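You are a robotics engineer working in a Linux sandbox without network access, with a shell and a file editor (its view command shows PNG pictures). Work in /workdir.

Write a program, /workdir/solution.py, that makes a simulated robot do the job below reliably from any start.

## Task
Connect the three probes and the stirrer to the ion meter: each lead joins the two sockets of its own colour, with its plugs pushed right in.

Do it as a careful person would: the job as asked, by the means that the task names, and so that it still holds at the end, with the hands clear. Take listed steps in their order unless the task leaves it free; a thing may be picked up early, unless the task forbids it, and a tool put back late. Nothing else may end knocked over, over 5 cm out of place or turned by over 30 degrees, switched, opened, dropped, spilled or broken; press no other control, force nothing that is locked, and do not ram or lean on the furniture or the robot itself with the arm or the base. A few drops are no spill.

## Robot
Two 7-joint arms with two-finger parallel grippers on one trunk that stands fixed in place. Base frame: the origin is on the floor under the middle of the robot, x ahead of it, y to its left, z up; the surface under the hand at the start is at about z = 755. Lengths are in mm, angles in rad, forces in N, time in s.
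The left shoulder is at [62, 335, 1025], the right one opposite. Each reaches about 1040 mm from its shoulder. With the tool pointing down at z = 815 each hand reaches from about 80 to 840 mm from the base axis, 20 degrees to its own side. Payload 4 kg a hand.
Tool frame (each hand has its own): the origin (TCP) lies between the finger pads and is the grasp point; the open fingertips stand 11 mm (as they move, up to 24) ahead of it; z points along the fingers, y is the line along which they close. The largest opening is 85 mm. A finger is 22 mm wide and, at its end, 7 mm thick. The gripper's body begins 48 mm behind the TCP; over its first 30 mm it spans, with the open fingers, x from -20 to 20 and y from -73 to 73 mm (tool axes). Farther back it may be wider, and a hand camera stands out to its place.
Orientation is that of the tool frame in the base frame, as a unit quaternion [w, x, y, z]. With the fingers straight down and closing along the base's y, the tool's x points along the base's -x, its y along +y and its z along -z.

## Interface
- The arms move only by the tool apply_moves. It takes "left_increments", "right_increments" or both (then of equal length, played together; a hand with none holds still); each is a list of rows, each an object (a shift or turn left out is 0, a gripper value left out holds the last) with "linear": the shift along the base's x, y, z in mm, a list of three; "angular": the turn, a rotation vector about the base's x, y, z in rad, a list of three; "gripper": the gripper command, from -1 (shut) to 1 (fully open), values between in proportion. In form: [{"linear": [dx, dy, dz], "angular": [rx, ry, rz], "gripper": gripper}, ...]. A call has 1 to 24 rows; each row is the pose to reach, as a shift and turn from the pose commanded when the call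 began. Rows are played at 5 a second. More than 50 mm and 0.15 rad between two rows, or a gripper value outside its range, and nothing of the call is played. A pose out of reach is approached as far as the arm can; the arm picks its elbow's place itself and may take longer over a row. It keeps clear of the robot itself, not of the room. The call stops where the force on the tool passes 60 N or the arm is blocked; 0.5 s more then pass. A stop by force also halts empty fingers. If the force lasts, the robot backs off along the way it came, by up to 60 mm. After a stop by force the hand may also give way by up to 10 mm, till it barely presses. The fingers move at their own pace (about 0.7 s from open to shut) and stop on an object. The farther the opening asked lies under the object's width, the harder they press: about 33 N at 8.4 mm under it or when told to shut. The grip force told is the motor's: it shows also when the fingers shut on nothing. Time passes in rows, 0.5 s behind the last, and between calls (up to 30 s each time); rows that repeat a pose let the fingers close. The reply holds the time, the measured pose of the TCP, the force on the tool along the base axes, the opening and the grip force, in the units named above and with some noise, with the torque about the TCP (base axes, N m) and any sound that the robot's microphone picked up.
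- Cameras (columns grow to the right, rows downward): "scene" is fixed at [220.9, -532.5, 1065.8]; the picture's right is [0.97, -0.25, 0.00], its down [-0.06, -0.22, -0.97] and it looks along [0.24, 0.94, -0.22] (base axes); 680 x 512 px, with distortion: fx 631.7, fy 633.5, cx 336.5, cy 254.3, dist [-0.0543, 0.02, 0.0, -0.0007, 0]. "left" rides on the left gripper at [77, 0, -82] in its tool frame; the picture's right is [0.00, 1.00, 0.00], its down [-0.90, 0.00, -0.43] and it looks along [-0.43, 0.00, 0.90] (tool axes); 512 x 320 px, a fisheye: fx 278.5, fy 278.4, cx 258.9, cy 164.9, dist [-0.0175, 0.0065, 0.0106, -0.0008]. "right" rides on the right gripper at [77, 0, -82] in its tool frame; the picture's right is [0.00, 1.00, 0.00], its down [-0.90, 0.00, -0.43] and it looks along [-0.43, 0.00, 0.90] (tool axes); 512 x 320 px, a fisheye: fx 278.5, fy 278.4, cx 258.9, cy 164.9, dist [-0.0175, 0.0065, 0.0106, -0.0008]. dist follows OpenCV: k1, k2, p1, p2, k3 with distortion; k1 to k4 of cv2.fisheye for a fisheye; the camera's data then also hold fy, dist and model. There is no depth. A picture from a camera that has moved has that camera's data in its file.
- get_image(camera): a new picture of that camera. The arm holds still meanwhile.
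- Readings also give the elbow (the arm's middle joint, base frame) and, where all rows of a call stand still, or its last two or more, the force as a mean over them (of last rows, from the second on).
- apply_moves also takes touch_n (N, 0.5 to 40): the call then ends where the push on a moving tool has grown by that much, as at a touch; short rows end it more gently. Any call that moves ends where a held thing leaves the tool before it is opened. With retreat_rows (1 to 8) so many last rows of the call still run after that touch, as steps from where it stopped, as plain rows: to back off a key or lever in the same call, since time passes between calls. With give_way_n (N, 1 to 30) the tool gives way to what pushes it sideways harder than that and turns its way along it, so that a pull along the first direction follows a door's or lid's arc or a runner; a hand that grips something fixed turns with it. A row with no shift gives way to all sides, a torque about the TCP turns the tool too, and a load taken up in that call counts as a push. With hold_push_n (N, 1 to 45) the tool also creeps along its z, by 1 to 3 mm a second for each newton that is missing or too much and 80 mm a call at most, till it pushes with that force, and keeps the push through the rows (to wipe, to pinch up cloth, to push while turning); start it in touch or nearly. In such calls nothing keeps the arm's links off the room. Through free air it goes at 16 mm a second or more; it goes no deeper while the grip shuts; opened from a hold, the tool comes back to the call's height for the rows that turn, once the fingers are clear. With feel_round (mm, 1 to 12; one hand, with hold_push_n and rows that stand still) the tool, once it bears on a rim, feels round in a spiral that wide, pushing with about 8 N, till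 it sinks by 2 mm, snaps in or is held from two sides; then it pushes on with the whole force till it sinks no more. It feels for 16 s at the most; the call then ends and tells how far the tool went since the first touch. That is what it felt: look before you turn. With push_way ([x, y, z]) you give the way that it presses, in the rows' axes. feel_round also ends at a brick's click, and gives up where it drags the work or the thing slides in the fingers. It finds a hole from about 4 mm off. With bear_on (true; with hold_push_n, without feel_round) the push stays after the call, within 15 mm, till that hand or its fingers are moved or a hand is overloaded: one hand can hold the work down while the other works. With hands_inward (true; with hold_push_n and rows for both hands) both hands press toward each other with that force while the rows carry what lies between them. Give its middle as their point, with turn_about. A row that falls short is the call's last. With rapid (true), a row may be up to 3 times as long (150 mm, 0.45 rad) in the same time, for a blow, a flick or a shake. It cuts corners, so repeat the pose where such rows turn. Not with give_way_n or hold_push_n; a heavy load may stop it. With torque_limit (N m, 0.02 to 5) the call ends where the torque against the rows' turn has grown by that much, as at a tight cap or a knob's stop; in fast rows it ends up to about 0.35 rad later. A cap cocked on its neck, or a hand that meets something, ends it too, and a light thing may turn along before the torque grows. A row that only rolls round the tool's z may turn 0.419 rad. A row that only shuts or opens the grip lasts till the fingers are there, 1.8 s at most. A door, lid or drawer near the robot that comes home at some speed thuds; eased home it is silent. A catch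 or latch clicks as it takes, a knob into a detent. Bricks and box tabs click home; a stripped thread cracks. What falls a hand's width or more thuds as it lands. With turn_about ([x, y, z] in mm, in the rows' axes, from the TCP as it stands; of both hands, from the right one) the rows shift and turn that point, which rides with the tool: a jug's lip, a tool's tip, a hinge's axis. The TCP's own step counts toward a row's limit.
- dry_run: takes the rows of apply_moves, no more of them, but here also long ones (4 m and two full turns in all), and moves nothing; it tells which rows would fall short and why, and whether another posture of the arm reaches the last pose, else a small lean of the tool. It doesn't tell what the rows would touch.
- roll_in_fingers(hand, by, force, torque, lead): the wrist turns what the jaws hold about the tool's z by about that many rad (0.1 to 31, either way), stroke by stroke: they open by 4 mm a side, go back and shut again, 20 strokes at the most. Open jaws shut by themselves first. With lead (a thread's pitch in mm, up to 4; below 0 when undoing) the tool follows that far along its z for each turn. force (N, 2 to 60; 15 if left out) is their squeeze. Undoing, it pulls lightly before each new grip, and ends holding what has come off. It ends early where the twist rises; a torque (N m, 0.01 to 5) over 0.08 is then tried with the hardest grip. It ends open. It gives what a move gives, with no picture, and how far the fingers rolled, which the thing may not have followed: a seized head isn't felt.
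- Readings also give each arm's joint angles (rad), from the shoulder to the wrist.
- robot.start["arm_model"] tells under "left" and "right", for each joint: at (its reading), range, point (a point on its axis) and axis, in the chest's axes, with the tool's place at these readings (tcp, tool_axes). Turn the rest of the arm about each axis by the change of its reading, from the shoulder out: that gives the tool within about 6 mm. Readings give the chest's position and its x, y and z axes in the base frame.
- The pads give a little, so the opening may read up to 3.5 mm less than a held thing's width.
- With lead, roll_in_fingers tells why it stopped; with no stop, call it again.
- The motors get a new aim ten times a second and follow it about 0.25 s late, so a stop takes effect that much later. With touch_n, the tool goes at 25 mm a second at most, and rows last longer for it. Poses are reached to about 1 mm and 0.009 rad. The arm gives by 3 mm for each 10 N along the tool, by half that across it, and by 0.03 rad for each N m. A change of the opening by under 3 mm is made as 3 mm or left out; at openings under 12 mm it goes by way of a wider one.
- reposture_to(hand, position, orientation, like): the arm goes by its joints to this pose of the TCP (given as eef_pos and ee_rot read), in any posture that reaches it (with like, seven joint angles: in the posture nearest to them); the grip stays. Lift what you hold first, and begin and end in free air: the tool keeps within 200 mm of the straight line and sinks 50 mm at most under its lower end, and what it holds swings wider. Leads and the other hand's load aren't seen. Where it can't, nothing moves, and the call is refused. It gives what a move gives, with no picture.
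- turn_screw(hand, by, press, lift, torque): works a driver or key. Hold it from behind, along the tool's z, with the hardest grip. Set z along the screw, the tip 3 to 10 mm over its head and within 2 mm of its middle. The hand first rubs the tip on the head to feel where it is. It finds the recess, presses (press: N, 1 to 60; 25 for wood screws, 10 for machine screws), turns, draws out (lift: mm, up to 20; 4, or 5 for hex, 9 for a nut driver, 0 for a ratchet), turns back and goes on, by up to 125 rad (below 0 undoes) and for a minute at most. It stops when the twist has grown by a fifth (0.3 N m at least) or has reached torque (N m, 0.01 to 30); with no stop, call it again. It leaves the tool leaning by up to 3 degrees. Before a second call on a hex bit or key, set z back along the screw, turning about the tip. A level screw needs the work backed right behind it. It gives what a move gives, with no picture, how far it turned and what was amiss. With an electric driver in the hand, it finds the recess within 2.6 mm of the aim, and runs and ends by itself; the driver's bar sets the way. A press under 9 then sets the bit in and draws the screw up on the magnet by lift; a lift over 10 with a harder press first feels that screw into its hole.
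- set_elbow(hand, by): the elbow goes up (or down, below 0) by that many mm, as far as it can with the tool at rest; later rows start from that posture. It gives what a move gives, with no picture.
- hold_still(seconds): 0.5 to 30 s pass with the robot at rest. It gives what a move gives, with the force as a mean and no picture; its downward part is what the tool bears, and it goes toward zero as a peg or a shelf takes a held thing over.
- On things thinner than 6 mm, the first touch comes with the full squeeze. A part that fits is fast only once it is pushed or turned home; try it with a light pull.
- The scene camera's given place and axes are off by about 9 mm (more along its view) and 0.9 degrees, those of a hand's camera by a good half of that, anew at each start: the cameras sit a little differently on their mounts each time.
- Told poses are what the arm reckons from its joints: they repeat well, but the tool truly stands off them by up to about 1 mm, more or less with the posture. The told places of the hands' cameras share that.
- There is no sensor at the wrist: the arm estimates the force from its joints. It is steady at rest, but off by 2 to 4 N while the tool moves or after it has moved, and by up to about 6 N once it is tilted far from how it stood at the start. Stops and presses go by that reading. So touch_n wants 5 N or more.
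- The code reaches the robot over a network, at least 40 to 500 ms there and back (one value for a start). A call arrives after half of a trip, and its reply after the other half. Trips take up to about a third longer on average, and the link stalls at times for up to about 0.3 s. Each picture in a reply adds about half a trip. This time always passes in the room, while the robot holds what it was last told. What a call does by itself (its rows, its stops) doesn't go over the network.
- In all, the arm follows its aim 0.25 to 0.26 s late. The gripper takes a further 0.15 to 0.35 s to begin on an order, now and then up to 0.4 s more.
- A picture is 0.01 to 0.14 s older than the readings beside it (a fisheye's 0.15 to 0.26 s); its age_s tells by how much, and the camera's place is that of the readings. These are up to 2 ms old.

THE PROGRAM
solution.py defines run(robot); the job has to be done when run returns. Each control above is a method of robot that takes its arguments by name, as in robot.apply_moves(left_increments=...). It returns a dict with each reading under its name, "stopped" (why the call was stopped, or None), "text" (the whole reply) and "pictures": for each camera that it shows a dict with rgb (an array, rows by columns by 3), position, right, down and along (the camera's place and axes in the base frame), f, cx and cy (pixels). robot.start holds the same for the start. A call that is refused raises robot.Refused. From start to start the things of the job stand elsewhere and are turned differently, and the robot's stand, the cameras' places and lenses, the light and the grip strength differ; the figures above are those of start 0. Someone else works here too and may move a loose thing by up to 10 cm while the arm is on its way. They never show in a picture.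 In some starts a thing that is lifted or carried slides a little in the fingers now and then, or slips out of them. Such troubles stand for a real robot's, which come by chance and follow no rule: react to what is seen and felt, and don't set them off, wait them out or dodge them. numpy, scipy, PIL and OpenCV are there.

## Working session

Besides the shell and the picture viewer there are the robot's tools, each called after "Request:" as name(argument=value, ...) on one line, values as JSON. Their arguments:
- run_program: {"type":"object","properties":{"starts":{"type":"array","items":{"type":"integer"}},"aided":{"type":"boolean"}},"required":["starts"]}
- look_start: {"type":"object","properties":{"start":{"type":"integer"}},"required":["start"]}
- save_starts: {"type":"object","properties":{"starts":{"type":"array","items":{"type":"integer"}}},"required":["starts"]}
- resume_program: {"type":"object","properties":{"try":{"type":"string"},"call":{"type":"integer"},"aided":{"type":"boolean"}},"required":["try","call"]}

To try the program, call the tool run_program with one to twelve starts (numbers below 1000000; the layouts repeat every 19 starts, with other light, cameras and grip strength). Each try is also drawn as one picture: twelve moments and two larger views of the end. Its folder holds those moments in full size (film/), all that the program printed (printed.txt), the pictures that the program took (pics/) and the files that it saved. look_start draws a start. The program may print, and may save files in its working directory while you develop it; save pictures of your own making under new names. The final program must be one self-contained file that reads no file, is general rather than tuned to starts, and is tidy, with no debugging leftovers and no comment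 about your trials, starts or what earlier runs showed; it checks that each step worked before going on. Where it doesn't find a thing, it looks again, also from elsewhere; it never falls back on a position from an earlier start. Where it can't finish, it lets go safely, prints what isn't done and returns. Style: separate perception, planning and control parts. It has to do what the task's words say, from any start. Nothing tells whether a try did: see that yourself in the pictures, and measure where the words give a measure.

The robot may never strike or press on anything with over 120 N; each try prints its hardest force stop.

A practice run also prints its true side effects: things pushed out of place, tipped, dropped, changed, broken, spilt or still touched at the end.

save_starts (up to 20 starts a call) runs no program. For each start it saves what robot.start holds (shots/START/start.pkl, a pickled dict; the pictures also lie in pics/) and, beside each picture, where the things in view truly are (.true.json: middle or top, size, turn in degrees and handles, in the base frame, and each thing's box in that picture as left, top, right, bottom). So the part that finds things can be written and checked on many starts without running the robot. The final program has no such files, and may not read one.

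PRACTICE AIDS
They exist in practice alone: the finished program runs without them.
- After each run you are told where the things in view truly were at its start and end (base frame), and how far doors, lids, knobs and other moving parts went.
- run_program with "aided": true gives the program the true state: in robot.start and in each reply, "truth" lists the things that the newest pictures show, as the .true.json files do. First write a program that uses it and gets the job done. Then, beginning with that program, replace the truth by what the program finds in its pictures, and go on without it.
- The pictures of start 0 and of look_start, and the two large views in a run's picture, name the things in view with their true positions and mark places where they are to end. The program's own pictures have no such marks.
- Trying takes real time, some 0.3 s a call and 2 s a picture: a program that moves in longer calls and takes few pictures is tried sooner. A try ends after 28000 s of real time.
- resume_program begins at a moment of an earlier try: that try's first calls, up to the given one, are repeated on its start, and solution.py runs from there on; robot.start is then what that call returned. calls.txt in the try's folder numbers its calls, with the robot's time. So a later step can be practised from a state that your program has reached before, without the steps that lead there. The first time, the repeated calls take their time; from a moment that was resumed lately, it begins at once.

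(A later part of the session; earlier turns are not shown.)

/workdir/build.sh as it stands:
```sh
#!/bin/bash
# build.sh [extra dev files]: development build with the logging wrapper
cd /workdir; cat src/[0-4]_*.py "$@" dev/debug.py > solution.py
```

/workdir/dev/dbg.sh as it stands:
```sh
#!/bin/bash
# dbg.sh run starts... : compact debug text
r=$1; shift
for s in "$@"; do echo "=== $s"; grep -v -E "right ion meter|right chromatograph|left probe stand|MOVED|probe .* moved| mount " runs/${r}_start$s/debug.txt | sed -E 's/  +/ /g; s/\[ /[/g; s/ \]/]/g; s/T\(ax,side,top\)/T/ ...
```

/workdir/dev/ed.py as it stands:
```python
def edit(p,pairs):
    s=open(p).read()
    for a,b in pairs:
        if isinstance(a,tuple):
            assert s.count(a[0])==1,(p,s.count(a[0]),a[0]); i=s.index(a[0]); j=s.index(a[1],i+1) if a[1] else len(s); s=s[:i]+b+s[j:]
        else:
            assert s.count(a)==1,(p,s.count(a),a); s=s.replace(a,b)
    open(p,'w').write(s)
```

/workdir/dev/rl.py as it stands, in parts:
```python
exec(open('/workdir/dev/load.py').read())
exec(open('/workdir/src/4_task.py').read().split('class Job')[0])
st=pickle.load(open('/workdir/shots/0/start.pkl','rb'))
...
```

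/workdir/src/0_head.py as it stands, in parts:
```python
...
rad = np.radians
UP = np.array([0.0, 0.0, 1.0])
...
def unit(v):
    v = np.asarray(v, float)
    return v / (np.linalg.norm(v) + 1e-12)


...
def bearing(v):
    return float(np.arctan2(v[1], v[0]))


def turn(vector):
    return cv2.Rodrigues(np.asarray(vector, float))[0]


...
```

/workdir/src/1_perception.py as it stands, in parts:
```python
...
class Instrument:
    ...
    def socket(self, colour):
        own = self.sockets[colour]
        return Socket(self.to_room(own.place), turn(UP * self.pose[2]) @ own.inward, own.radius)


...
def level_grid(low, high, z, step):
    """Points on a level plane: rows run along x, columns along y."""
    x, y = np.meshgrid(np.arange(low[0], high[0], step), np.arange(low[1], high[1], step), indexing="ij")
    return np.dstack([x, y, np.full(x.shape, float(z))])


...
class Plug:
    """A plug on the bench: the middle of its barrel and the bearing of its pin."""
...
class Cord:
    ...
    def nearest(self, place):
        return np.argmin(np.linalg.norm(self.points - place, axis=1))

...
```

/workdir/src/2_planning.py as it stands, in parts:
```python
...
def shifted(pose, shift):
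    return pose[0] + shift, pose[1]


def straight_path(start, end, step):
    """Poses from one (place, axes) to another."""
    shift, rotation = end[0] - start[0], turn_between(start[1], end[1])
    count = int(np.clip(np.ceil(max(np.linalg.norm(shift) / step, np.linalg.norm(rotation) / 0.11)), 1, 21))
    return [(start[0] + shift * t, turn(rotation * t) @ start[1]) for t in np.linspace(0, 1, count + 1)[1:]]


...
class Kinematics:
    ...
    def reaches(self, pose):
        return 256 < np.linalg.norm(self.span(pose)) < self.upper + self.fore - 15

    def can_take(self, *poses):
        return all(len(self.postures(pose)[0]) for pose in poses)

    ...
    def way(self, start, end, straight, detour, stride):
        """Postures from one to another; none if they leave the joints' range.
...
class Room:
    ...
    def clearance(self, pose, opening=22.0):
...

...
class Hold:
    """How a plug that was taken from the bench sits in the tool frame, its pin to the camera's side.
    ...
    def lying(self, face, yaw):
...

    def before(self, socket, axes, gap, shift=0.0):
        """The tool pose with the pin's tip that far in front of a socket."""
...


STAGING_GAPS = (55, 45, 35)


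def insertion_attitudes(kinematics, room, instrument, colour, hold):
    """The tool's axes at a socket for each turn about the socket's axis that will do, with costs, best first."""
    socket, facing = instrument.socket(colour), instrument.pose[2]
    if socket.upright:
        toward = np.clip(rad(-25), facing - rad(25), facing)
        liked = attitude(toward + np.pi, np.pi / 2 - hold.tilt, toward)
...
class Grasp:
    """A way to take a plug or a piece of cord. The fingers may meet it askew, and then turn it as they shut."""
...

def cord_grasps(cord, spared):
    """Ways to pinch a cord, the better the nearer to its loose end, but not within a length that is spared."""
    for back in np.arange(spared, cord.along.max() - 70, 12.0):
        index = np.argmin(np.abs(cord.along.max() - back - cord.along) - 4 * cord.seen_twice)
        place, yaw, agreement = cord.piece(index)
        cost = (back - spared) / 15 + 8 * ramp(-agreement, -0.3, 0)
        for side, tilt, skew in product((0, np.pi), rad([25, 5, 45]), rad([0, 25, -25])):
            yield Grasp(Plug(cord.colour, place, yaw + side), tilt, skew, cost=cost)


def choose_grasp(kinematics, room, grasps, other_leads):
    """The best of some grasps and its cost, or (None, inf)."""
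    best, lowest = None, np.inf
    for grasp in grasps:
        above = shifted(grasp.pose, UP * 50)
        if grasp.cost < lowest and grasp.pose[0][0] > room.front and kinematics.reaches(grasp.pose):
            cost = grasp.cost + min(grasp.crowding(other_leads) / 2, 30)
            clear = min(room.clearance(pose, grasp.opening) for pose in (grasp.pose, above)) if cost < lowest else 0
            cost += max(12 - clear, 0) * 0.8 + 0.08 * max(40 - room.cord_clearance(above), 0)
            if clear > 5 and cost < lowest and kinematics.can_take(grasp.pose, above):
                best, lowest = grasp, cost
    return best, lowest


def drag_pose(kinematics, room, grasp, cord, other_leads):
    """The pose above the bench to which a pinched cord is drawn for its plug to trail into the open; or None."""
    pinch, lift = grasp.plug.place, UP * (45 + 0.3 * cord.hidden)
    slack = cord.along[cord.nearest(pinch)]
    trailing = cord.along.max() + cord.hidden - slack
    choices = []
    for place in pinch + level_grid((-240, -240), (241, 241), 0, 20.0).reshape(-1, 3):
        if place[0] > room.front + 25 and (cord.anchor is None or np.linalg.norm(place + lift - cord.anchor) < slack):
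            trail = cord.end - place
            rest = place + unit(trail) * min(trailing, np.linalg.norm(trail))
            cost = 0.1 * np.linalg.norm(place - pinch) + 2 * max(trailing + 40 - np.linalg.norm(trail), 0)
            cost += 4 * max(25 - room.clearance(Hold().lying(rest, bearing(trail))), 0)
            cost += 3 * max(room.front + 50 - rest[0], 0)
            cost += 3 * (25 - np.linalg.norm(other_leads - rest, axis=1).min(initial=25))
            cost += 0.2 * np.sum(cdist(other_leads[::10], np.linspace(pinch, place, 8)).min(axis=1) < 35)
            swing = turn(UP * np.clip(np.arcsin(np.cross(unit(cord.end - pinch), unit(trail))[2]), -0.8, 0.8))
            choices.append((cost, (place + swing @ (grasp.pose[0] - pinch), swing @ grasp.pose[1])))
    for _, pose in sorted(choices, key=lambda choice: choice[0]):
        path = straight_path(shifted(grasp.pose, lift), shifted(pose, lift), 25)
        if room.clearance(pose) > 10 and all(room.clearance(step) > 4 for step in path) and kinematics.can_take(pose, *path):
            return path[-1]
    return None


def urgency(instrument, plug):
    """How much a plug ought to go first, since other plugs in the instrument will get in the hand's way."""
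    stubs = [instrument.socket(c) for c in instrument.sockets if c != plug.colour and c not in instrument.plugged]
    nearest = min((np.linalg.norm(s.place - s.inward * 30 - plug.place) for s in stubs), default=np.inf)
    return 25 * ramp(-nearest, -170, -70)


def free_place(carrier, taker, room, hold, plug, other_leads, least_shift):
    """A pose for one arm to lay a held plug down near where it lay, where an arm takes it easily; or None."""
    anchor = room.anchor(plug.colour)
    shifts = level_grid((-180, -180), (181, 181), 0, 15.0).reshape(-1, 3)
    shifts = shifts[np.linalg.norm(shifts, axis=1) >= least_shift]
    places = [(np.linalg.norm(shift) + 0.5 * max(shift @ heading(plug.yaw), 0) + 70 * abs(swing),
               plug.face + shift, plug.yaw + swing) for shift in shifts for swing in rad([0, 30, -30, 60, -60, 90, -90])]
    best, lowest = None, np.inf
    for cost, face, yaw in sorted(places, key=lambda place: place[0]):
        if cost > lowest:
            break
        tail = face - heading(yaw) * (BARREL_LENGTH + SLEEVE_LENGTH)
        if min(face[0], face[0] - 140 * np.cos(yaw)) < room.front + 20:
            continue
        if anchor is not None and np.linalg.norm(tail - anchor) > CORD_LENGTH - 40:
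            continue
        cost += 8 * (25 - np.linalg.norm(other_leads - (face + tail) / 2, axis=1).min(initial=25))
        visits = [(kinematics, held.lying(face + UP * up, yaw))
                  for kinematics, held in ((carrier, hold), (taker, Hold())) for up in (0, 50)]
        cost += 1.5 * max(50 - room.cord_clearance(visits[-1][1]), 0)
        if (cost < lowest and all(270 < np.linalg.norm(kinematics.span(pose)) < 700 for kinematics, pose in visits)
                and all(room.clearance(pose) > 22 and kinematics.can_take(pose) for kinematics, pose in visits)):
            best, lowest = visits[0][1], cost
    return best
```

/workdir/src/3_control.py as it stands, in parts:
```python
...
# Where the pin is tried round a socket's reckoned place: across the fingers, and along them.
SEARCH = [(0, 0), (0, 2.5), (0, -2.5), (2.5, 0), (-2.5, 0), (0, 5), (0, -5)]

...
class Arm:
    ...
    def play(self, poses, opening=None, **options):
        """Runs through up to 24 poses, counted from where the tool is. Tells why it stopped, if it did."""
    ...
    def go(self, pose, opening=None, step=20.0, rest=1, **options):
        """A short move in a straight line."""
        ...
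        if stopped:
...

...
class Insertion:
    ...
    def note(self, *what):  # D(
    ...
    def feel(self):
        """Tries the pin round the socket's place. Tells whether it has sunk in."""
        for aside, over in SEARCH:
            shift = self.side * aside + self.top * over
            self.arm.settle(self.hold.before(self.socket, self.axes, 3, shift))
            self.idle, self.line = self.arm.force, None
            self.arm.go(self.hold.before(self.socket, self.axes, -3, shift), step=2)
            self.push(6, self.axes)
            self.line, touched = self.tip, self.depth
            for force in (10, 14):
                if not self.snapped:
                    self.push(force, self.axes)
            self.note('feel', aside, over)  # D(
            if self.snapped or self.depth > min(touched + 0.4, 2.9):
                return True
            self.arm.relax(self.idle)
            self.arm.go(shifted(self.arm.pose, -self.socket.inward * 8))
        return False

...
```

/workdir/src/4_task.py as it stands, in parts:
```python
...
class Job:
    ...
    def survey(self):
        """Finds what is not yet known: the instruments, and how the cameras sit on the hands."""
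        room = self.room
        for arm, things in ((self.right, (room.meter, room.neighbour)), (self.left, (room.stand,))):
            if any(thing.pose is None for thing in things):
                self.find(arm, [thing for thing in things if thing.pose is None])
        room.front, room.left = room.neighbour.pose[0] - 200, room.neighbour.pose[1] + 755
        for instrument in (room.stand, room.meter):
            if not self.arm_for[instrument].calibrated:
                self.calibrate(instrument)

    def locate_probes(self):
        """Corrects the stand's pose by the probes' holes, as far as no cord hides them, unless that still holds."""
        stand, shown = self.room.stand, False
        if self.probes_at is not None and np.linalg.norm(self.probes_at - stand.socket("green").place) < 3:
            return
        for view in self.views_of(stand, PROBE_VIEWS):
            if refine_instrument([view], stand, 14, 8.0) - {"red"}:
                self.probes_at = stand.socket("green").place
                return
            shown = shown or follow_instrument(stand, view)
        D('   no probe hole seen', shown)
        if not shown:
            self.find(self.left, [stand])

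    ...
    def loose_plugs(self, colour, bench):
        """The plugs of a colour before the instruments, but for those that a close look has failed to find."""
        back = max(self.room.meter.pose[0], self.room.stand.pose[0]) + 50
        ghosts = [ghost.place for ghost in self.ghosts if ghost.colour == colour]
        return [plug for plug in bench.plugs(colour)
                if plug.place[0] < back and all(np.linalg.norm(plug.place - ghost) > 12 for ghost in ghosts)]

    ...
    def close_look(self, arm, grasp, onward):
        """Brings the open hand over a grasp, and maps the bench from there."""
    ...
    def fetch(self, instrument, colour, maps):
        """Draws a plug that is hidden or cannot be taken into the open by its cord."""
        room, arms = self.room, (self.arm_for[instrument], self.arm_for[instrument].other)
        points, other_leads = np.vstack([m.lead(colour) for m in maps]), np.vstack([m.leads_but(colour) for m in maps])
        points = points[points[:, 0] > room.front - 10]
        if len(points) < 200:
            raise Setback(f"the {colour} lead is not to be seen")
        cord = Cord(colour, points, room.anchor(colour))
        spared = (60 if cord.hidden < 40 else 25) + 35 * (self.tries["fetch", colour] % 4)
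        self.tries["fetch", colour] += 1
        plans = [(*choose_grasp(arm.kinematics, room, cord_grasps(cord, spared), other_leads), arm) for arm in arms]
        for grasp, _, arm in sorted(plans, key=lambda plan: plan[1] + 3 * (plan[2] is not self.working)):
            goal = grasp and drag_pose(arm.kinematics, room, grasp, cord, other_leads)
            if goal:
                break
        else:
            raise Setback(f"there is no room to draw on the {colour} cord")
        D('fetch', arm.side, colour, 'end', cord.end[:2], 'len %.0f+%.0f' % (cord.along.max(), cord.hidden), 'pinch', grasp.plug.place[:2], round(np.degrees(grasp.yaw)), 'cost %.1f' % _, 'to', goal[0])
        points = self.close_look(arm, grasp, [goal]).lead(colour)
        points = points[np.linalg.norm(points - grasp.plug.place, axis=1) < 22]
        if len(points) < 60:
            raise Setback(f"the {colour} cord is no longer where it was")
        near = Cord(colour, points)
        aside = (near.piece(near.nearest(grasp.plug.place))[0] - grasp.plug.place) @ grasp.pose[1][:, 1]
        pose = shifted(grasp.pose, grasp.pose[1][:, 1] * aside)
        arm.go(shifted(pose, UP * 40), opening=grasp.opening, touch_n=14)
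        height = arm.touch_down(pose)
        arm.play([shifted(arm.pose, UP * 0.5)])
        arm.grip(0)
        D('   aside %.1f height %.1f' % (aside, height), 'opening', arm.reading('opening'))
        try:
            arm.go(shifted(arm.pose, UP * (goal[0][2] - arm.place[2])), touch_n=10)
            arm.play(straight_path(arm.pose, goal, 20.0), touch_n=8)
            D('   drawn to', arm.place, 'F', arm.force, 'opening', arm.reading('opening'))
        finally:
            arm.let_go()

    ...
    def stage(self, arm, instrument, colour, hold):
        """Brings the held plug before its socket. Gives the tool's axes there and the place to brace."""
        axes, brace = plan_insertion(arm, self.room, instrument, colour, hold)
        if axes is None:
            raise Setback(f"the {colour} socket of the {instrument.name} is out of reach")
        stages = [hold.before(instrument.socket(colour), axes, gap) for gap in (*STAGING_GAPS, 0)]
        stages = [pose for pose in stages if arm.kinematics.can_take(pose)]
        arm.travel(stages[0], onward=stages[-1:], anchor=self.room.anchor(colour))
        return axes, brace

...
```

View /workdir/v/m.png

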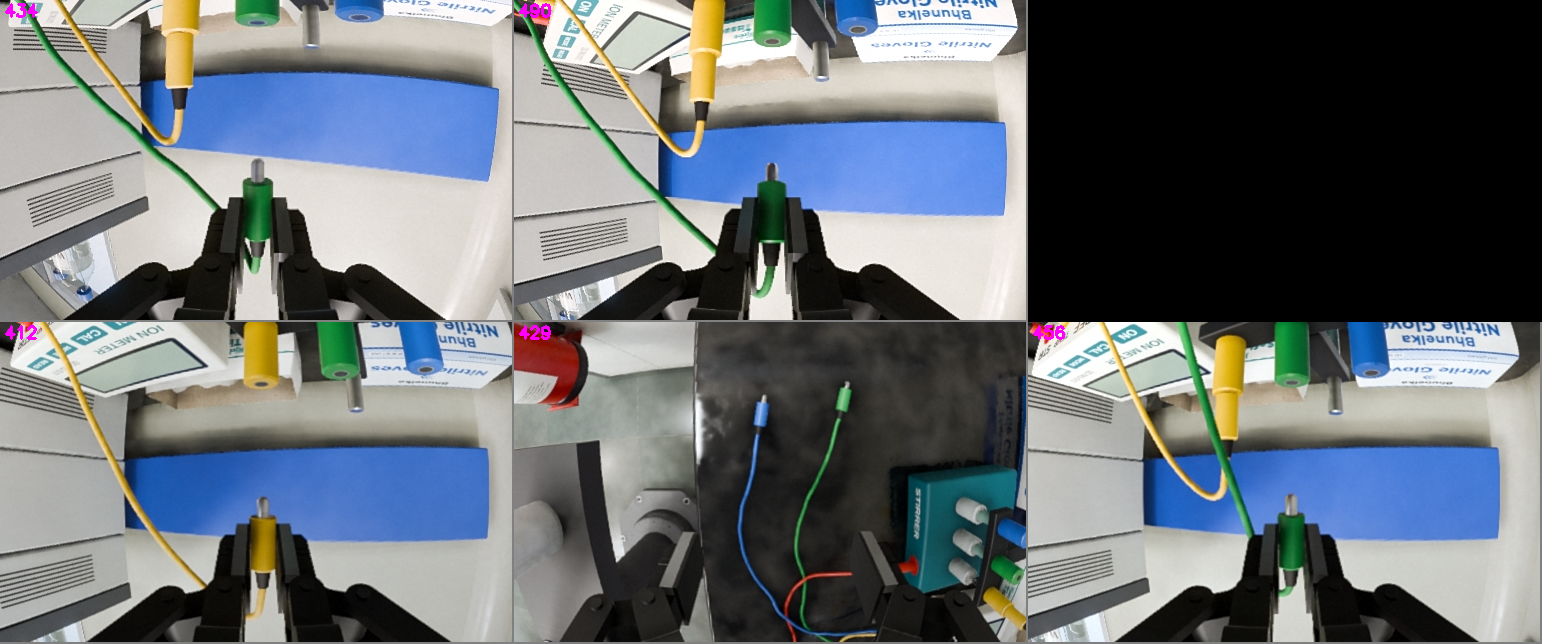

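```bash
cd /workdir && grep -h -E "feel -?[0-9.]+ -?[0-9.]+" runs/02[012]_*/debug.txt | grep -v "feel 0 0" | sed -E 's/  +/ /g' | cut -c1-140 | grep -v -E "@6 1\.[0-9]@" | head -20; cat > /tmp/e3.py <<'EOF'
exec(open('/workdir/dev/ed.py').read())
edit('/workdir/src/2_planning.py',[
('''STAGING_GAPS = (55, 45, 35)
''','''STAGING_GAPS = (55, 45, 35)


def staging_poses(kinematics, socket, hold, axes):
    """Poses on the way into a socket, from the farthest one at which the camera shows it."""
    poses = [hold.before(socket, axes, gap) for gap in (*STAGING_GAPS, 0) if gap < 20 + 90 * hold.tilt]
    return [pose for pose in poses if kinematics.can_take(pose)]
'''),
('''        if grasp.cost < lowest and grasp.pose[0][0] > room.front and kinematics.reaches(grasp.pose):''',
 '''        if grasp.cost < lowest and kinematics.reaches(grasp.pose):'''),
('''def cord_grasps(cord, spared):
    """Ways to pinch a cord, the better the nearer to its loose end, but not within a length that is spared."""''',
'''def cord_grasps(room, cord, spared):
    """Ways to pinch a cord on the bench, best near its loose end, but not within a length that is spared."""'''),
('''        for side, tilt, skew in product((0, np.pi), rad([25, 5, 45]), rad([0, 25, -25])):
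            yield Grasp(Plug(cord.colour, place, yaw + side), tilt, skew, cost=cost)''',
'''        for side, tilt, skew in product((0, np.pi), rad([25, 5, 45]), rad([0, 25, -25])):
            if place[0] > room.front + 18:
                yield Grasp(Plug(cord.colour, place, yaw + side), tilt, skew, cost=cost)'''),
(('def drag_pose(','def urgency('),'''def drag_poses(kinematics, room, grasp, cord, other_leads):
    """Where a pinched cord is lifted and then drawn, for its plug to trail into the open; or None."""
    pinch, lift = grasp.plug.place, UP * (45 + 0.3 * cord.hidden)
    slack = cord.along[cord.nearest(pinch)]
    trailing = cord.along.max() + cord.hidden - slack
    reach = np.zeros(3) if cord.anchor is None else pinch + lift - cord.anchor
    raised = shifted(grasp.pose, lift - unit(reach) * max(np.linalg.norm(reach) - slack, 0))
    choices = []
    for place in pinch + level_grid((-240, -240), (241, 241), 0, 20.0).reshape(-1, 3):
        if place[0] > room.front + 45 and (cord.anchor is None or np.linalg.norm(place + lift - cord.anchor) < slack):
            trail = cord.end - place
            rest = place + unit(trail) * min(trailing, np.linalg.norm(trail))
            cost = 0.1 * np.linalg.norm(place - pinch) + 2 * max(trailing + 40 - np.linalg.norm(trail), 0)
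            cost += 4 * max(25 - room.clearance(Hold().lying(rest, bearing(trail))), 0)
            cost += 3 * max(room.front + 70 - rest[0], 0)
            cost += 3 * (25 - np.linalg.norm(other_leads - rest, axis=1).min(initial=25))
            cost += 0.2 * np.sum(cdist(other_leads[::10], np.linspace(pinch, place, 8)).min(axis=1) < 35)
            swing = turn(UP * np.clip(np.arcsin(np.cross(unit(cord.end - pinch), unit(trail))[2]), -0.8, 0.8))
            choices.append((cost, (place + swing @ (grasp.pose[0] - pinch), swing @ grasp.pose[1])))
    for _, pose in sorted(choices, key=lambda choice: choice[0]):
        path = [raised, *straight_path(raised, shifted(pose, lift), 25)]
        if room.clearance(pose) > 10 and min(map(room.clearance, path)) > 4 and kinematics.can_take(pose, *path):
            return raised, path[-1]
    return None


'''),
('< room.front + 20:\n            continue','< room.front + 40:\n            continue'),
])
edit('/workdir/src/3_control.py',[
('SEARCH = [(0, 0), (0, 2.5), (0, -2.5), (2.5, 0), (-2.5, 0), (0, 5), (0, -5)]','SEARCH = [(0, 0), (0, -2.5), (0, 2.5), (0, -4.8), (2.5, 0), (-2.5, 0), (0, 4.8)]'),
('''Tells whether it has sunk in."""''','''Tells whether it has sunk in, and not passed by a probe."""'''),
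('if self.snapped or self.depth > min(touched + 0.4, 2.9):','if self.snapped or touched < 7 and self.depth > min(touched + 0.4, 2.9):'),
('''            self.arm.go(shifted(self.arm.pose, -self.socket.inward * 8))''','''            self.arm.go(shifted(self.arm.pose, -self.socket.inward * max(8, self.depth + 4)))'''),
])
edit('/workdir/src/4_task.py',[
('room.neighbour.pose[0] - 200,','room.neighbour.pose[0] - 222,'),
('stand.socket("green").place) < 3:','stand.socket("green").place) < 6:'),
('''        back = max(self.room.meter.pose[0], self.room.stand.pose[0]) + 50
''','''        front, back = self.room.front - 15, max(self.room.meter.pose[0], self.room.stand.pose[0]) + 50
'''),
('if plug.place[0] < back and','if front < plug.place[0] < back and'),
('points[:, 0] > room.front - 10]','points[:, 0] > room.front - 90]'),
('cord_grasps(cord, spared)','cord_grasps(room, cord, spared)'),
('''            goal = grasp and drag_pose(arm.kinematics, room, grasp, cord, other_leads)
            if goal:
                break
''','''            way = grasp and drag_poses(arm.kinematics, room, grasp, cord, other_leads)
            if way:
                break
'''),
("'to', goal[0])","'to', way[1][0])"),
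('self.close_look(arm, grasp, [goal])','self.close_look(arm, grasp, way[1:])'),
('''            arm.go(shifted(arm.pose, UP * (goal[0][2] - arm.place[2])), touch_n=10)
            arm.play(straight_path(arm.pose, goal, 20.0), touch_n=8)
''','''            for pose in way:
                arm.play(straight_path(arm.pose, pose, 20.0), touch_n=8)
'''),
('''        stages = [hold.before(instrument.socket(colour), axes, gap) for gap in (*STAGING_GAPS, 0)]
        stages = [pose for pose in stages if arm.kinematics.can_take(pose)]
''','''        stages = staging_poses(arm.kinematics, instrument.socket(colour), hold, axes)
'''),
])
EOF
python3 /tmp/e3.py && ./build.sh && sed -n 1,3p runs/022_start1613/calls.txt && sed -n 348,358p runs/022_start1613/calls.txt | cut -c1-120
```

```text
[473] feel 0 2.5 0.2@6 0.2@9 0.2@14 tip [0.6 2.7] F [1.6 2.9] T(ax,side,top) [-0.2 -1.4 0.7] tilt 5
[483] feel 0 -2.5 3.7@5 4.3@7 8.5@9 tip [ 0.3 -2.9] F [ 2.1 -5.2] T(ax,side,top) [ 0.5 -1.2 1. ] tilt 3
[441] feel 0 2.5 0.3@7 0.3@10 0.3@12 tip [0.1 2. ] F [ 0.3 -0.5] T(ax,side,top) [-0.3 -0.7 1.6] tilt 6
[450] feel 0 -2.5 1.6@5 4.4@6 7.4@9 tip [ 0.3 -2. ] F [0.6 0.2] T(ax,side,top) [-0.4 -0.6 0.3] tilt 2
[507] feel 0 5 8.0@-1 9.8@6 9.8@14 tip [-0.4 6.6] F [0.8 1. ] T(ax,side,top) [-0.8 -1.2 2.7] tilt 9
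[502] feel 0 2.5 3.1@5 3.4@10 3.6@13 tip [-0.6 3.2] F [-0. -0.1] T(ax,side,top) [-0.6 1.5 3.9] tilt 15
1 1.5 s reposture_to
2 3.0 s reposture_to
3 5.4 s apply_moves
348 594.1 s reposture_to
349 598.3 s reposture_to
350 602.9 s reposture_to
351 604.9 s reposture_to
352 606.9 s reposture_to
353 609.2 s apply_moves
354 609.4 s get_image
355 612.3 s reposture_to
356 613.8 s apply_moves
357 613.9 s get_image
358 616.4 s reposture_to
```

Request:
run_program(starts=[1613,1898,2012,2107,1304,100], aided=true)

```text
start 1613: the program ran to its end; ended at 915 s after 540 calls; force stops 0; side effects: none; picture: runs/023_start1613/film.png
truly, at the start (base frame, mm): yellow lead middle [286.0, 127.0, 758.0]; yellow lead plug middle [302.0, -114.0, 761.0], turned 3.0 degrees; yellow lead plug middle [275.0, 369.0, 761.0], turned 3.0 degrees; blue lead middle [318.0, 226.0, 758.0]; blue lead plug middle [333.0, -16.0, 761.0], turned 3.0 degrees; blue lead plug middle [307.0, 467.0, 761.0], turned 3.0 degrees; red lead middle [391.0, 179.0, 758.0]; red lead plug middle [387.0, -63.0, 761.0], turned -1.0 degrees; red lead plug middle [399.0, 421.0, 761.0], turned -1.0 degrees; green lead middle [453.0, 260.0, 758.0]; green lead plug middle [448.0, 18.0, 761.0], turned -1.0 degrees; green lead plug middle [462.0, 501.0, 761.0], turned -1.0 degrees; liquid chromatograph power switch middle [475.0, -110.0, 809.0], turned to 24.0 degrees (shut 0.0, open 24.0); liquid chromatograph pump key middle [476.0, -170.0, 838.0], slid to -0.0 (shut 0.0, open 3.0); autosampler drawer middle [553.0, -202.0, 959.0], slid to 0.0 (shut 0.0, open 150.0); ion meter middle [584.0, 114.0, 794.0], turned -97.0 degrees
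truly, at the end (base frame, mm): yellow lead middle [478.0, 214.0, 859.0]; yellow lead plug middle [484.0, 104.0, 789.0], turned 37.0 degrees; yellow lead plug middle [563.0, 303.0, 933.0], turned 148.0 degrees; blue lead middle [473.0, 298.0, 862.0]; blue lead plug middle [495.0, 195.0, 789.0], turned 77.0 degrees; blue lead plug middle [566.0, 383.0, 933.0], turned 156.0 degrees; red lead middle [377.0, 166.0, 773.0]; red lead plug middle [478.0, 58.0, 789.0], turned -32.0 degrees; red lead plug middle [495.0, 305.0, 789.0], turned -92.0 degrees; green lead middle [473.0, 268.0, 846.0]; green lead plug middle [490.0, 150.0, 789.0], turned 71.0 degrees; green lead plug middle [564.0, 342.0, 933.0], turned 156.0 degrees; liquid chromatograph stop key middle [476.0, -365.0, 1103.0], slid to -0.0 (shut 0.0, open 3.0); liquid chromatograph inject key middle [476.0, -365.0, 1139.0], slid to -0.0 (shut 0.0, open 3.0); autosampler drawer middle [553.0, -202.0, 959.0], slid to 0.0 (shut 0.0, open 150.0); liquid chromatograph prime key middle [476.0, -220.0, 838.0], slid to -0.0 (shut 0.0, open 3.0)
truly, parts that move: liquid chromatograph power switch turns from 0 (shut) to 24 (open) degrees: 24 at the start, 24 to 24 on the way, 24 at the end; liquid chromatograph pump key slides from 0 (shut) to 3 (open) mm: -0 at the start, -0 to -0 on the way, -0 at the end; autosampler drawer slides from 0 (shut) to 150 (open) mm: 0 at the start, 0 to 0 on the way, 0 at the end; liquid chromatograph prime key slides from 0 (shut) to 3 (open) mm: -0 at the start, -0 to -0 on the way, -0 at the end; liquid chromatograph stop key slides from 0 (shut) to 3 (open) mm: -0 at the start, -0 to -0 on the way, -0 at the end; liquid chromatograph inject key slides from 0 (shut) to 3 (open) mm: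 -0 at the start, -0 to -0 on the way, -0 at the end; column cabinet drawer slides from 0 (shut) to 360 (open) mm: 0 at the start, 0 to 0 on the way, 0 at the end

start 1898: the program ran to its end; ended at 960 s after 556 calls; force stops 0; side effects: none; picture: runs/023_start1898/film.png
truly, at the start (base frame, mm): yellow lead middle [286.0, 127.0, 758.0]; yellow lead plug middle [302.0, -114.0, 761.0], turned 3.0 degrees; yellow lead plug middle [275.0, 369.0, 761.0], turned 3.0 degrees; blue lead middle [318.0, 226.0, 758.0]; blue lead plug middle [333.0, -16.0, 761.0], turned 3.0 degrees; blue lead plug middle [307.0, 467.0, 761.0], turned 3.0 degrees; red lead middle [391.0, 179.0, 758.0]; red lead plug middle [387.0, -63.0, 761.0], turned -1.0 degrees; red lead plug middle [399.0, 421.0, 761.0], turned -1.0 degrees; green lead middle [453.0, 260.0, 758.0]; green lead plug middle [448.0, 18.0, 761.0], turned -1.0 degrees; green lead plug middle [462.0, 501.0, 761.0], turned -1.0 degrees; liquid chromatograph power switch middle [475.0, -110.0, 809.0], turned to 24.0 degrees (shut 0.0, open 24.0); liquid chromatograph pump key middle [476.0, -170.0, 838.0], slid to -0.0 (shut 0.0, open 3.0); autosampler drawer middle [553.0, -202.0, 959.0], slid to 0.0 (shut 0.0, open 150.0); ion meter middle [584.0, 114.0, 794.0], turned -97.0 degrees
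truly, at the end (base frame, mm): yellow lead middle [478.0, 214.0, 858.0]; yellow lead plug middle [484.0, 103.0, 789.0], turned -6.0 degrees; yellow lead plug middle [563.0, 302.0, 933.0], turned 148.0 degrees; blue lead middle [474.0, 298.0, 862.0]; blue lead plug middle [496.0, 195.0, 789.0], turned 77.0 degrees; blue lead plug middle [566.0, 382.0, 933.0], turned 155.0 degrees; red lead middle [377.0, 164.0, 773.0]; red lead plug middle [478.0, 58.0, 789.0], turned 41.0 degrees; red lead plug middle [496.0, 305.0, 789.0], turned -92.0 degrees; green lead middle [472.0, 265.0, 847.0]; green lead plug middle [490.0, 149.0, 789.0], turned 18.0 degrees; green lead plug middle [564.0, 342.0, 933.0], turned 155.0 degrees; liquid chromatograph stop key middle [476.0, -365.0, 1103.0], slid to -0.0 (shut 0.0, open 3.0); liquid chromatograph inject key middle [476.0, -365.0, 1139.0], slid to -0.0 (shut 0.0, open 3.0); autosampler drawer middle [553.0, -202.0, 959.0], slid to 0.0 (shut 0.0, open 150.0); liquid chromatograph pump key middle [476.0, -170.0, 838.0], slid to -0.0 (shut 0.0, open 3.0)
truly, parts that move: liquid chromatograph power switch turns from 0 (shut) to 24 (open) degrees: 24 at the start, 24 to 24 on the way, 24 at the end; liquid chromatograph pump key slides from 0 (shut) to 3 (open) mm: -0 at the start, -0 to -0 on the way, -0 at the end; autosampler drawer slides from 0 (shut) to 150 (open) mm: 0 at the start, 0 to 0 on the way, 0 at the end; liquid chromatograph prime key slides from 0 (shut) to 3 (open) mm: -0 at the start, -0 to -0 on the way, -0 at the end; liquid chromatograph stop key slides from 0 (shut) to 3 (open) mm: -0 at the start, -0 to -0 on the way, -0 at the end; liquid chromatograph inject key slides from 0 (shut) to 3 (open) mm: -0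 at the start, -0 to -0 on the way, -0 at the end; liquid chromatograph purge dial turns from 0 (shut) to 90 (open) degrees: 0 at the start, 0 to 0 on the way, 0 at the end

start 2012: the program ran to its end; ended at 1009 s after 535 calls; force stops 0; side effects: none; picture: runs/023_start2012/film.png
truly, at the start (base frame, mm): yellow lead middle [286.0, 127.0, 758.0]; yellow lead plug middle [302.0, -114.0, 761.0], turned 3.0 degrees; yellow lead plug middle [275.0, 369.0, 761.0], turned 3.0 degrees; blue lead middle [318.0, 226.0, 758.0]; blue lead plug middle [333.0, -16.0, 761.0], turned 3.0 degrees; blue lead plug middle [307.0, 467.0, 761.0], turned 3.0 degrees; red lead middle [391.0, 179.0, 758.0]; red lead plug middle [387.0, -63.0, 761.0], turned -1.0 degrees; red lead plug middle [399.0, 421.0, 761.0], turned -1.0 degrees; green lead middle [453.0, 260.0, 758.0]; green lead plug middle [448.0, 18.0, 761.0], turned -1.0 degrees; green lead plug middle [462.0, 501.0, 761.0], turned -1.0 degrees; liquid chromatograph power switch middle [475.0, -110.0, 809.0], turned to 24.0 degrees (shut 0.0, open 24.0); liquid chromatograph pump key middle [476.0, -170.0, 838.0], slid to -0.0 (shut 0.0, open 3.0); autosampler drawer middle [553.0, -202.0, 959.0], slid to 0.0 (shut 0.0, open 150.0); liquid chromatograph prime key middle [476.0, -220.0, 838.0], slid to -0.0 (shut 0.0, open 3.0)
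truly, at the end (base frame, mm): yellow lead middle [478.0, 214.0, 858.0]; yellow lead plug middle [484.0, 104.0, 789.0], turned 22.0 degrees; yellow lead plug middle [563.0, 302.0, 933.0], turned 148.0 degrees; blue lead middle [499.0, 293.0, 868.0]; blue lead plug middle [495.0, 195.0, 789.0], turned 77.0 degrees; blue lead plug middle [566.0, 382.0, 933.0], turned 155.0 degrees; red lead middle [377.0, 165.0, 772.0]; red lead plug middle [478.0, 58.0, 789.0], turned 32.0 degrees; red lead plug middle [495.0, 305.0, 789.0], turned -92.0 degrees; green lead middle [471.0, 269.0, 847.0]; green lead plug middle [490.0, 149.0, 789.0], turned 17.0 degrees; green lead plug middle [564.0, 342.0, 933.0], turned 155.0 degrees; liquid chromatograph stop key middle [476.0, -365.0, 1103.0], slid to -0.0 (shut 0.0, open 3.0); liquid chromatograph inject key middle [476.0, -365.0, 1139.0], slid to -0.0 (shut 0.0, open 3.0); autosampler drawer middle [553.0, -202.0, 959.0], slid to 0.0 (shut 0.0, open 150.0); liquid chromatograph prime key middle [476.0, -220.0, 838.0], slid to -0.0 (shut 0.0, open 3.0)
truly, parts that move: liquid chromatograph power switch turns from 0 (shut) to 24 (open) degrees: 24 at the start, 24 to 24 on the way, 24 at the end; liquid chromatograph pump key slides from 0 (shut) to 3 (open) mm: -0 at the start, -0 to -0 on the way, -0 at the end; autosampler drawer slides from 0 (shut) to 150 (open) mm: 0 at the start, 0 to 0 on the way, 0 at the end; liquid chromatograph prime key slides from 0 (shut) to 3 (open) mm: -0 at the start, -0 to -0 on the way, -0 at the end; liquid chromatograph stop key slides from 0 (shut) to 3 (open) mm: -0 at the start, -0 to -0 on the way, -0 at the end; liquid chromatograph inject key slides from 0 (shut) to 3 (open) mm: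 -0 at the start, -0 to -0 on the way, -0 at the end; liquid chromatograph purge dial turns from 0 (shut) to 90 (open) degrees: 0 at the start, 0 to 0 on the way, 0 at the end

start 2107: the program ran to its end; ended at 852 s after 534 calls; force stops 0; side effects: none; picture: runs/023_start2107/film.png
truly, at the start (base frame, mm): yellow lead middle [286.0, 127.0, 758.0]; yellow lead plug middle [302.0, -114.0, 761.0], turned 3.0 degrees; yellow lead plug middle [275.0, 369.0, 761.0], turned 3.0 degrees; blue lead middle [318.0, 226.0, 758.0]; blue lead plug middle [333.0, -16.0, 761.0], turned 3.0 degrees; blue lead plug middle [307.0, 467.0, 761.0], turned 3.0 degrees; red lead middle [391.0, 179.0, 758.0]; red lead plug middle [387.0, -63.0, 761.0], turned -1.0 degrees; red lead plug middle [399.0, 421.0, 761.0], turned -1.0 degrees; green lead middle [453.0, 260.0, 758.0]; green lead plug middle [448.0, 18.0, 761.0], turned -1.0 degrees; green lead plug middle [462.0, 501.0, 761.0], turned -1.0 degrees; liquid chromatograph power switch middle [475.0, -110.0, 809.0], turned to 24.0 degrees (shut 0.0, open 24.0); liquid chromatograph pump key middle [476.0, -170.0, 838.0], slid to -0.0 (shut 0.0, open 3.0); autosampler drawer middle [553.0, -202.0, 959.0], slid to 0.0 (shut 0.0, open 150.0); ion meter middle [584.0, 114.0, 794.0], turned -97.0 degrees
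truly, at the end (base frame, mm): yellow lead middle [476.0, 213.0, 860.0]; yellow lead plug middle [484.0, 103.0, 789.0], turned 29.0 degrees; yellow lead plug middle [563.0, 302.0, 933.0], turned 148.0 degrees; blue lead middle [494.0, 291.0, 869.0]; blue lead plug middle [495.0, 194.0, 789.0], turned 78.0 degrees; blue lead plug middle [566.0, 382.0, 933.0], turned 155.0 degrees; red lead middle [377.0, 164.0, 774.0]; red lead plug middle [478.0, 58.0, 789.0], turned 61.0 degrees; red lead plug middle [496.0, 305.0, 789.0], turned -92.0 degrees; green lead middle [473.0, 267.0, 847.0]; green lead plug middle [490.0, 149.0, 789.0], turned 44.0 degrees; green lead plug middle [564.0, 342.0, 933.0], turned 155.0 degrees; liquid chromatograph stop key middle [476.0, -365.0, 1103.0], slid to -0.0 (shut 0.0, open 3.0); liquid chromatograph inject key middle [476.0, -365.0, 1139.0], slid to -0.0 (shut 0.0, open 3.0); autosampler drawer middle [553.0, -202.0, 959.0], slid to 0.0 (shut 0.0, open 150.0); liquid chromatograph prime key middle [476.0, -220.0, 838.0], slid to -0.0 (shut 0.0, open 3.0)
truly, parts that move: liquid chromatograph power switch turns from 0 (shut) to 24 (open) degrees: 24 at the start, 24 to 24 on the way, 24 at the end; liquid chromatograph pump key slides from 0 (shut) to 3 (open) mm: -0 at the start, -0 to -0 on the way, -0 at the end; autosampler drawer slides from 0 (shut) to 150 (open) mm: 0 at the start, 0 to 0 on the way, 0 at the end; liquid chromatograph prime key slides from 0 (shut) to 3 (open) mm: -0 at the start, -0 to -0 on the way, -0 at the end; liquid chromatograph stop key slides from 0 (shut) to 3 (open) mm: -0 at the start, -0 to -0 on the way, -0 at the end; liquid chromatograph inject key slides from 0 (shut) to 3 (open) mm: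 -0 at the start, -0 to -0 on the way, -0 at the end; liquid chromatograph purge dial turns from 0 (shut) to 90 (open) degrees: 0 at the start, 0 to 0 on the way, 0 at the end

start 1304: the program ran to its end; ended at 1143 s after 630 calls; force stops 0; side effects: none; picture: runs/023_start1304/film.png
truly, at the start (base frame, mm): yellow lead middle [359.0, 167.0, 758.0]; yellow lead plug middle [369.0, -75.0, 761.0], turned 2.0 degrees; yellow lead plug middle [354.0, 409.0, 761.0], turned 2.0 degrees; blue lead middle [472.0, 80.0, 758.0]; blue lead plug middle [464.0, -162.0, 761.0], turned -2.0 degrees; blue lead plug middle [483.0, 321.0, 761.0], turned -2.0 degrees; red lead middle [430.0, 98.0, 758.0]; red lead plug middle [430.0, -143.0, 761.0], turned 0.0 degrees; red lead plug middle [433.0, 340.0, 761.0], turned 0.0 degrees; green lead middle [505.0, 215.0, 758.0]; green lead plug middle [502.0, -27.0, 761.0], turned -1.0 degrees; green lead plug middle [512.0, 456.0, 761.0], turned -1.0 degrees; liquid chromatograph power switch middle [525.0, -160.0, 809.0], turned to 24.0 degrees (shut 0.0, open 24.0); liquid chromatograph pump key middle [526.0, -220.0, 838.0], slid to -0.0 (shut 0.0, open 3.0); autosampler drawer middle [603.0, -252.0, 959.0], slid to 0.0 (shut 0.0, open 150.0); probe stand middle [624.0, 315.0, 837.0], turned -90.0 degrees
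truly, at the end (base frame, mm): yellow lead middle [536.0, 151.0, 854.0]; yellow lead plug middle [565.0, 32.0, 789.0], turned 40.0 degrees; yellow lead plug middle [600.0, 274.0, 933.0], turned 156.0 degrees; blue lead middle [544.0, 248.0, 871.0]; blue lead plug middle [544.0, 121.0, 789.0], turned 147.0 degrees; blue lead plug middle [599.0, 354.0, 934.0], turned -71.0 degrees; red lead middle [463.0, 122.0, 778.0]; red lead plug middle [576.0, -13.0, 789.0], turned 60.0 degrees; red lead plug middle [533.0, 273.0, 789.0], turned 93.0 degrees; green lead middle [524.0, 193.0, 855.0]; green lead plug middle [554.0, 77.0, 789.0], turned 5.0 degrees; green lead plug middle [599.0, 314.0, 933.0], turned 156.0 degrees; liquid chromatograph stop key middle [526.0, -415.0, 1103.0], slid to -0.0 (shut 0.0, open 3.0); liquid chromatograph inject key middle [526.0, -415.0, 1139.0], slid to -0.0 (shut 0.0, open 3.0); autosampler drawer middle [603.0, -252.0, 959.0], slid to 0.0 (shut 0.0, open 150.0); liquid chromatograph pump key middle [526.0, -220.0, 838.0], slid to -0.0 (shut 0.0, open 3.0)
truly, parts that move: liquid chromatograph power switch turns from 0 (shut) to 24 (open) degrees: 24 at the start, 24 to 24 on the way, 24 at the end; liquid chromatograph pump key slides from 0 (shut) to 3 (open) mm: -0 at the start, -0 to -0 on the way, -0 at the end; autosampler drawer slides from 0 (shut) to 150 (open) mm: 0 at the start, 0 to 0 on the way, 0 at the end; liquid chromatograph prime key slides from 0 (shut) to 3 (open) mm: -0 at the start, -0 to -0 on the way, -0 at the end; liquid chromatograph stop key slides from 0 (shut) to 3 (open) mm: -0 at the start, -0 to -0 on the way, -0 at the end; liquid chromatograph inject key slides from 0 (shut) to 3 (open) mm: -0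 at the start, -0 to -0 on the way, -0 at the end; column cabinet drawer slides from 0 (shut) to 360 (open) mm: 0 at the start, 0 to 0 on the way, 0 at the end

start 100: the program ran to its end; ended at 867 s after 516 calls; force stops 0; side effects: none; picture: runs/023_start100/film.png
truly, at the start (base frame, mm): yellow lead middle [443.0, 173.0, 758.0]; yellow lead plug middle [460.0, -65.0, 761.0], turned 2.0 degrees; yellow lead plug middle [415.0, 409.0, 761.0], turned 0.0 degrees; blue lead middle [429.0, 251.0, 758.0]; blue lead plug middle [428.0, 10.0, 761.0], turned 0.0 degrees; blue lead plug middle [431.0, 492.0, 761.0], turned 2.0 degrees; red lead middle [501.0, 217.0, 758.0]; red lead plug middle [515.0, -24.0, 761.0], turned 3.0 degrees; red lead plug middle [490.0, 458.0, 761.0], turned 3.0 degrees; green lead middle [538.0, 260.0, 758.0]; green lead plug middle [559.0, 19.0, 761.0], turned 5.0 degrees; green lead plug middle [521.0, 501.0, 761.0], turned 5.0 degrees; probe stand middle [701.0, 356.0, 837.0], turned -83.0 degrees; autosampler drawer middle [653.0, -202.0, 959.0], slid to 0.0 (shut 0.0, open 150.0); liquid chromatograph power switch middle [575.0, -110.0, 809.0], turned to 24.0 degrees (shut 0.0, open 24.0); liquid chromatograph pump key middle [576.0, -170.0, 838.0], slid to -0.0 (shut 0.0, open 3.0)
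truly, at the end (base frame, mm): yellow lead middle [616.0, 212.0, 855.0]; yellow lead plug middle [647.0, 103.0, 789.0], turned 26.0 degrees; yellow lead plug middle [680.0, 313.0, 934.0], turned 161.0 degrees; blue lead middle [607.0, 293.0, 860.0]; blue lead plug middle [649.0, 195.0, 789.0], turned 81.0 degrees; blue lead plug middle [672.0, 393.0, 934.0], turned 163.0 degrees; red lead middle [520.0, 165.0, 772.0]; red lead plug middle [646.0, 57.0, 789.0], turned 88.0 degrees; red lead plug middle [613.0, 305.0, 789.0], turned -84.0 degrees; green lead middle [608.0, 275.0, 839.0]; green lead plug middle [648.0, 149.0, 789.0], turned -42.0 degrees; green lead plug middle [676.0, 353.0, 934.0], turned 163.0 degrees; autosampler drawer middle [653.0, -202.0, 959.0], slid to 0.0 (shut 0.0, open 150.0); liquid chromatograph prime key middle [576.0, -220.0, 838.0], slid to -0.0 (shut 0.0, open 3.0); liquid chromatograph pump key middle [576.0, -170.0, 838.0], slid to -0.0 (shut 0.0, open 3.0); liquid chromatograph power switch middle [575.0, -110.0, 809.0], turned to 24.0 degrees (shut 0.0, open 24.0)
truly, parts that move: autosampler drawer slides from 0 (shut) to 150 (open) mm: 0 at the start, 0 to 0 on the way, 0 at the end; liquid chromatograph power switch turns from 0 (shut) to 24 (open) degrees: 24 at the start, 24 to 24 on the way, 24 at the end; liquid chromatograph pump key slides from 0 (shut) to 3 (open) mm: -0 at the start, -0 to -0 on the way, -0 at the end; liquid chromatograph stop key slides from 0 (shut) to 3 (open) mm: -0 at the start, -0 to -0 on the way, -0 at the end; liquid chromatograph prime key slides from 0 (shut) to 3 (open) mm: -0 at the start, -0 to -0 on the way, -0 at the end; liquid chromatograph inject key slides from 0 (shut) to 3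 (open) mm: -0 at the start, -0 to -0 on the way, -0 at the end
```

```bash
cd /workdir && cp solution.py dev/solution_023.py; cat > dev/odd.sh <<'EOF'
#!/bin/bash
# odd.sh run starts... : only the unusual lines
r=$1; shift
W=${W:-170} dev/dbg.sh $r "$@" | grep -v -E "brace \[|feel 0 0 [0-9.]+@[-0-9]+ .*[3-9]\.[0-9]@[0-9]+ tip|feel 0 0 .*1[01]\.[0-9]@[0-9]+ tip|SNAP 1 0|DONE|\] pick [a-z]+ [a-z]+ \[[-0-9. ]+\] -?[0-9]+ +T|pick .* cost [0-4]\.[0-9] T|height -?[01]\.[0-9] opening 1[12]|held: back 2[5-8]|risky way .* risk ([0-9]|1[0-9]|2[0-5]) |REFUSED|sight moved \[-?[0-4]\."
EOF
chmod +x dev/odd.sh; dev/odd.sh 023 1613 1898 2012 2107 1304 100
```

```text
=== 1613
[72] pick right green [447. 17.] -90 tilt/skew [50. 32.] -2.5 cost 6.2 T [448.0, 18.0, 761.0] -1.0 90
[349] yellow left [257. 375.3] 63 cost 29.2 +0.0
[357] pick right yellow [259.4 376.3] 64 tilt/skew [12. 0.] 0.0 cost 6.8 HIGH T [260.0, 378.0, 761.0] 151.0 90
[366] lay down at [308.6 361.9 785.5] 93
[398] held: back 29.6 side -0.8 opening 12.0 T [-1.9 0.6 -0.1] tilt 90
[485] held: back 31.5 side -0.9 opening 12.0 T [-3.2 1.1 -0.6] tilt 90
[485] lay down at [320.7 470.2 781.1] 100
=== 1898
[74] green right [447.3 19.9] -93 cost 8.2 -25.0
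[78] pick right green [447.1 19.2] -92 tilt/skew [50. 32.] -2.5 cost 7.7 T [448.0, 18.0, 761.0] -1.0 90
[90] lay down at [416.5 27.1 779.2] -33
[393] yellow left [259.4 375.6] 64 cost 12.4 +0.0
[401] pick right yellow [259.1 377.8] 64 tilt/skew [12. 0.] 0.0 cost 6.8 HIGH T [261.0, 377.0, 761.0] 151.0 90
[408] lay down at [296. 362.3 785.5] 94
[527] held: back 29.0 side -0.5 opening 12.0 T [-0.5 0.2 -0.2] tilt 90
the left hand pulls on a lead that is caught
=== 2012
[71] pick right green [447.8 17.7] -93 tilt/skew [38. 44.] -2.5 cost 8.4 T [448.0, 18.0, 761.0] -1.0 90
[77] height -3.5 opening 11.9 grip 29.4
[78] lay down at [423. 19.6 781.] -30
[363] yellow left [259.6 371.2] 65 cost 12.4 +0.0
[371] pick right yellow [259.5 373.5] 63 tilt/skew [12. 0.] 0.0 cost 6.8 HIGH T [260.0, 373.0, 761.0] -30.0 90
[377] lay down at [296.1 358. 785.5] 95
[411] held: back 29.4 side -1.5 opening 11.9 T [-0.6 1. -0.1] tilt 89
[502] held: back 29.0 side -1.5 opening 11.9 T [-1. 1. 0.3] tilt 90
=== 2107
[72] pick right green [446.5 17.] -92 tilt/skew [50. 32.] -2.5 cost 7.2 T [448.0, 18.0, 761.0] -1.0 90
[82] held: back 24.5 side 0.6 opening 12.0 T [-0.4 -0.8 0.1] tilt 91
[82] lay down at [416.4 24.5 779.2] -30
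[367] yellow left [257.6 369.1] 66 cost 12.4 +0.0
[375] pick right yellow [258.5 372.1] 65 tilt/skew [12. 0.] 0.0 cost 6.8 HIGH T [260.0, 373.0, 761.0] 151.0 90
[381] lay down at [309. 356. 785.5] 96
[500] held: back 30.4 side -1.5 opening 12.0 T [-0.5 2.9 0.6] tilt 90
=== 1304
[275] aim True moved [-1.4 -0.9 0.]
[353] JAM 1 0 6.9@17 7.7@22 8.4@25 10.2@25 tip [-0.9 2.5] F [-2.1 2.7] T [-3.4 0.6 -0.9] tilt 86
[361] JAM 6 0 10.2@9 10.0@7 10.1@12 10.2@14 10.4@20 10.3@21 10.5@27 10.6@24 tip [-0.9 0.2] F [1. 6.1] T [-3.9 0.1 -0.] tilt 95
[368] LOST -3 0 10.6@8 11.0@7 11.0@10 11.1@12 11.2@18 11.3@22 17.7@19 tip [1.1 5.5] F [-1.9 -6.6] T [-8.8 -0.1 -3.7] tilt 84
the red plug does not go into the probe stand
[383] held: back 20.6 side 0.1 opening 12.1 T [-1.6 -0.3 -4.5] tilt 103
[405] lay down at [434.7 326.5 781.7] 92
the red plug has slid in the fingers
[457] aim True moved [2. -1. 0.]
# 572 the left upper arm leant on something, up to 19 N | stopped in row 1 (left hand): the arm was blocked (upper arm on something outside)
the left hand was stopped: stopped in row 1 (left hand): the arm was blocked (upper arm on something outside)
# 573 the left upper arm leant on something, up to 14 N
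=== 100
[375] pick left yellow [414.6 428.5] 79 tilt/skew [0. 0.] 0.0 cost 6.0 HIGH T [415.0, 427.0, 761.0] -14.0 90
[381] lay down at [458.8 414. 783.7] 80
[412] aim True moved [3.6 -1.4 0.]
```

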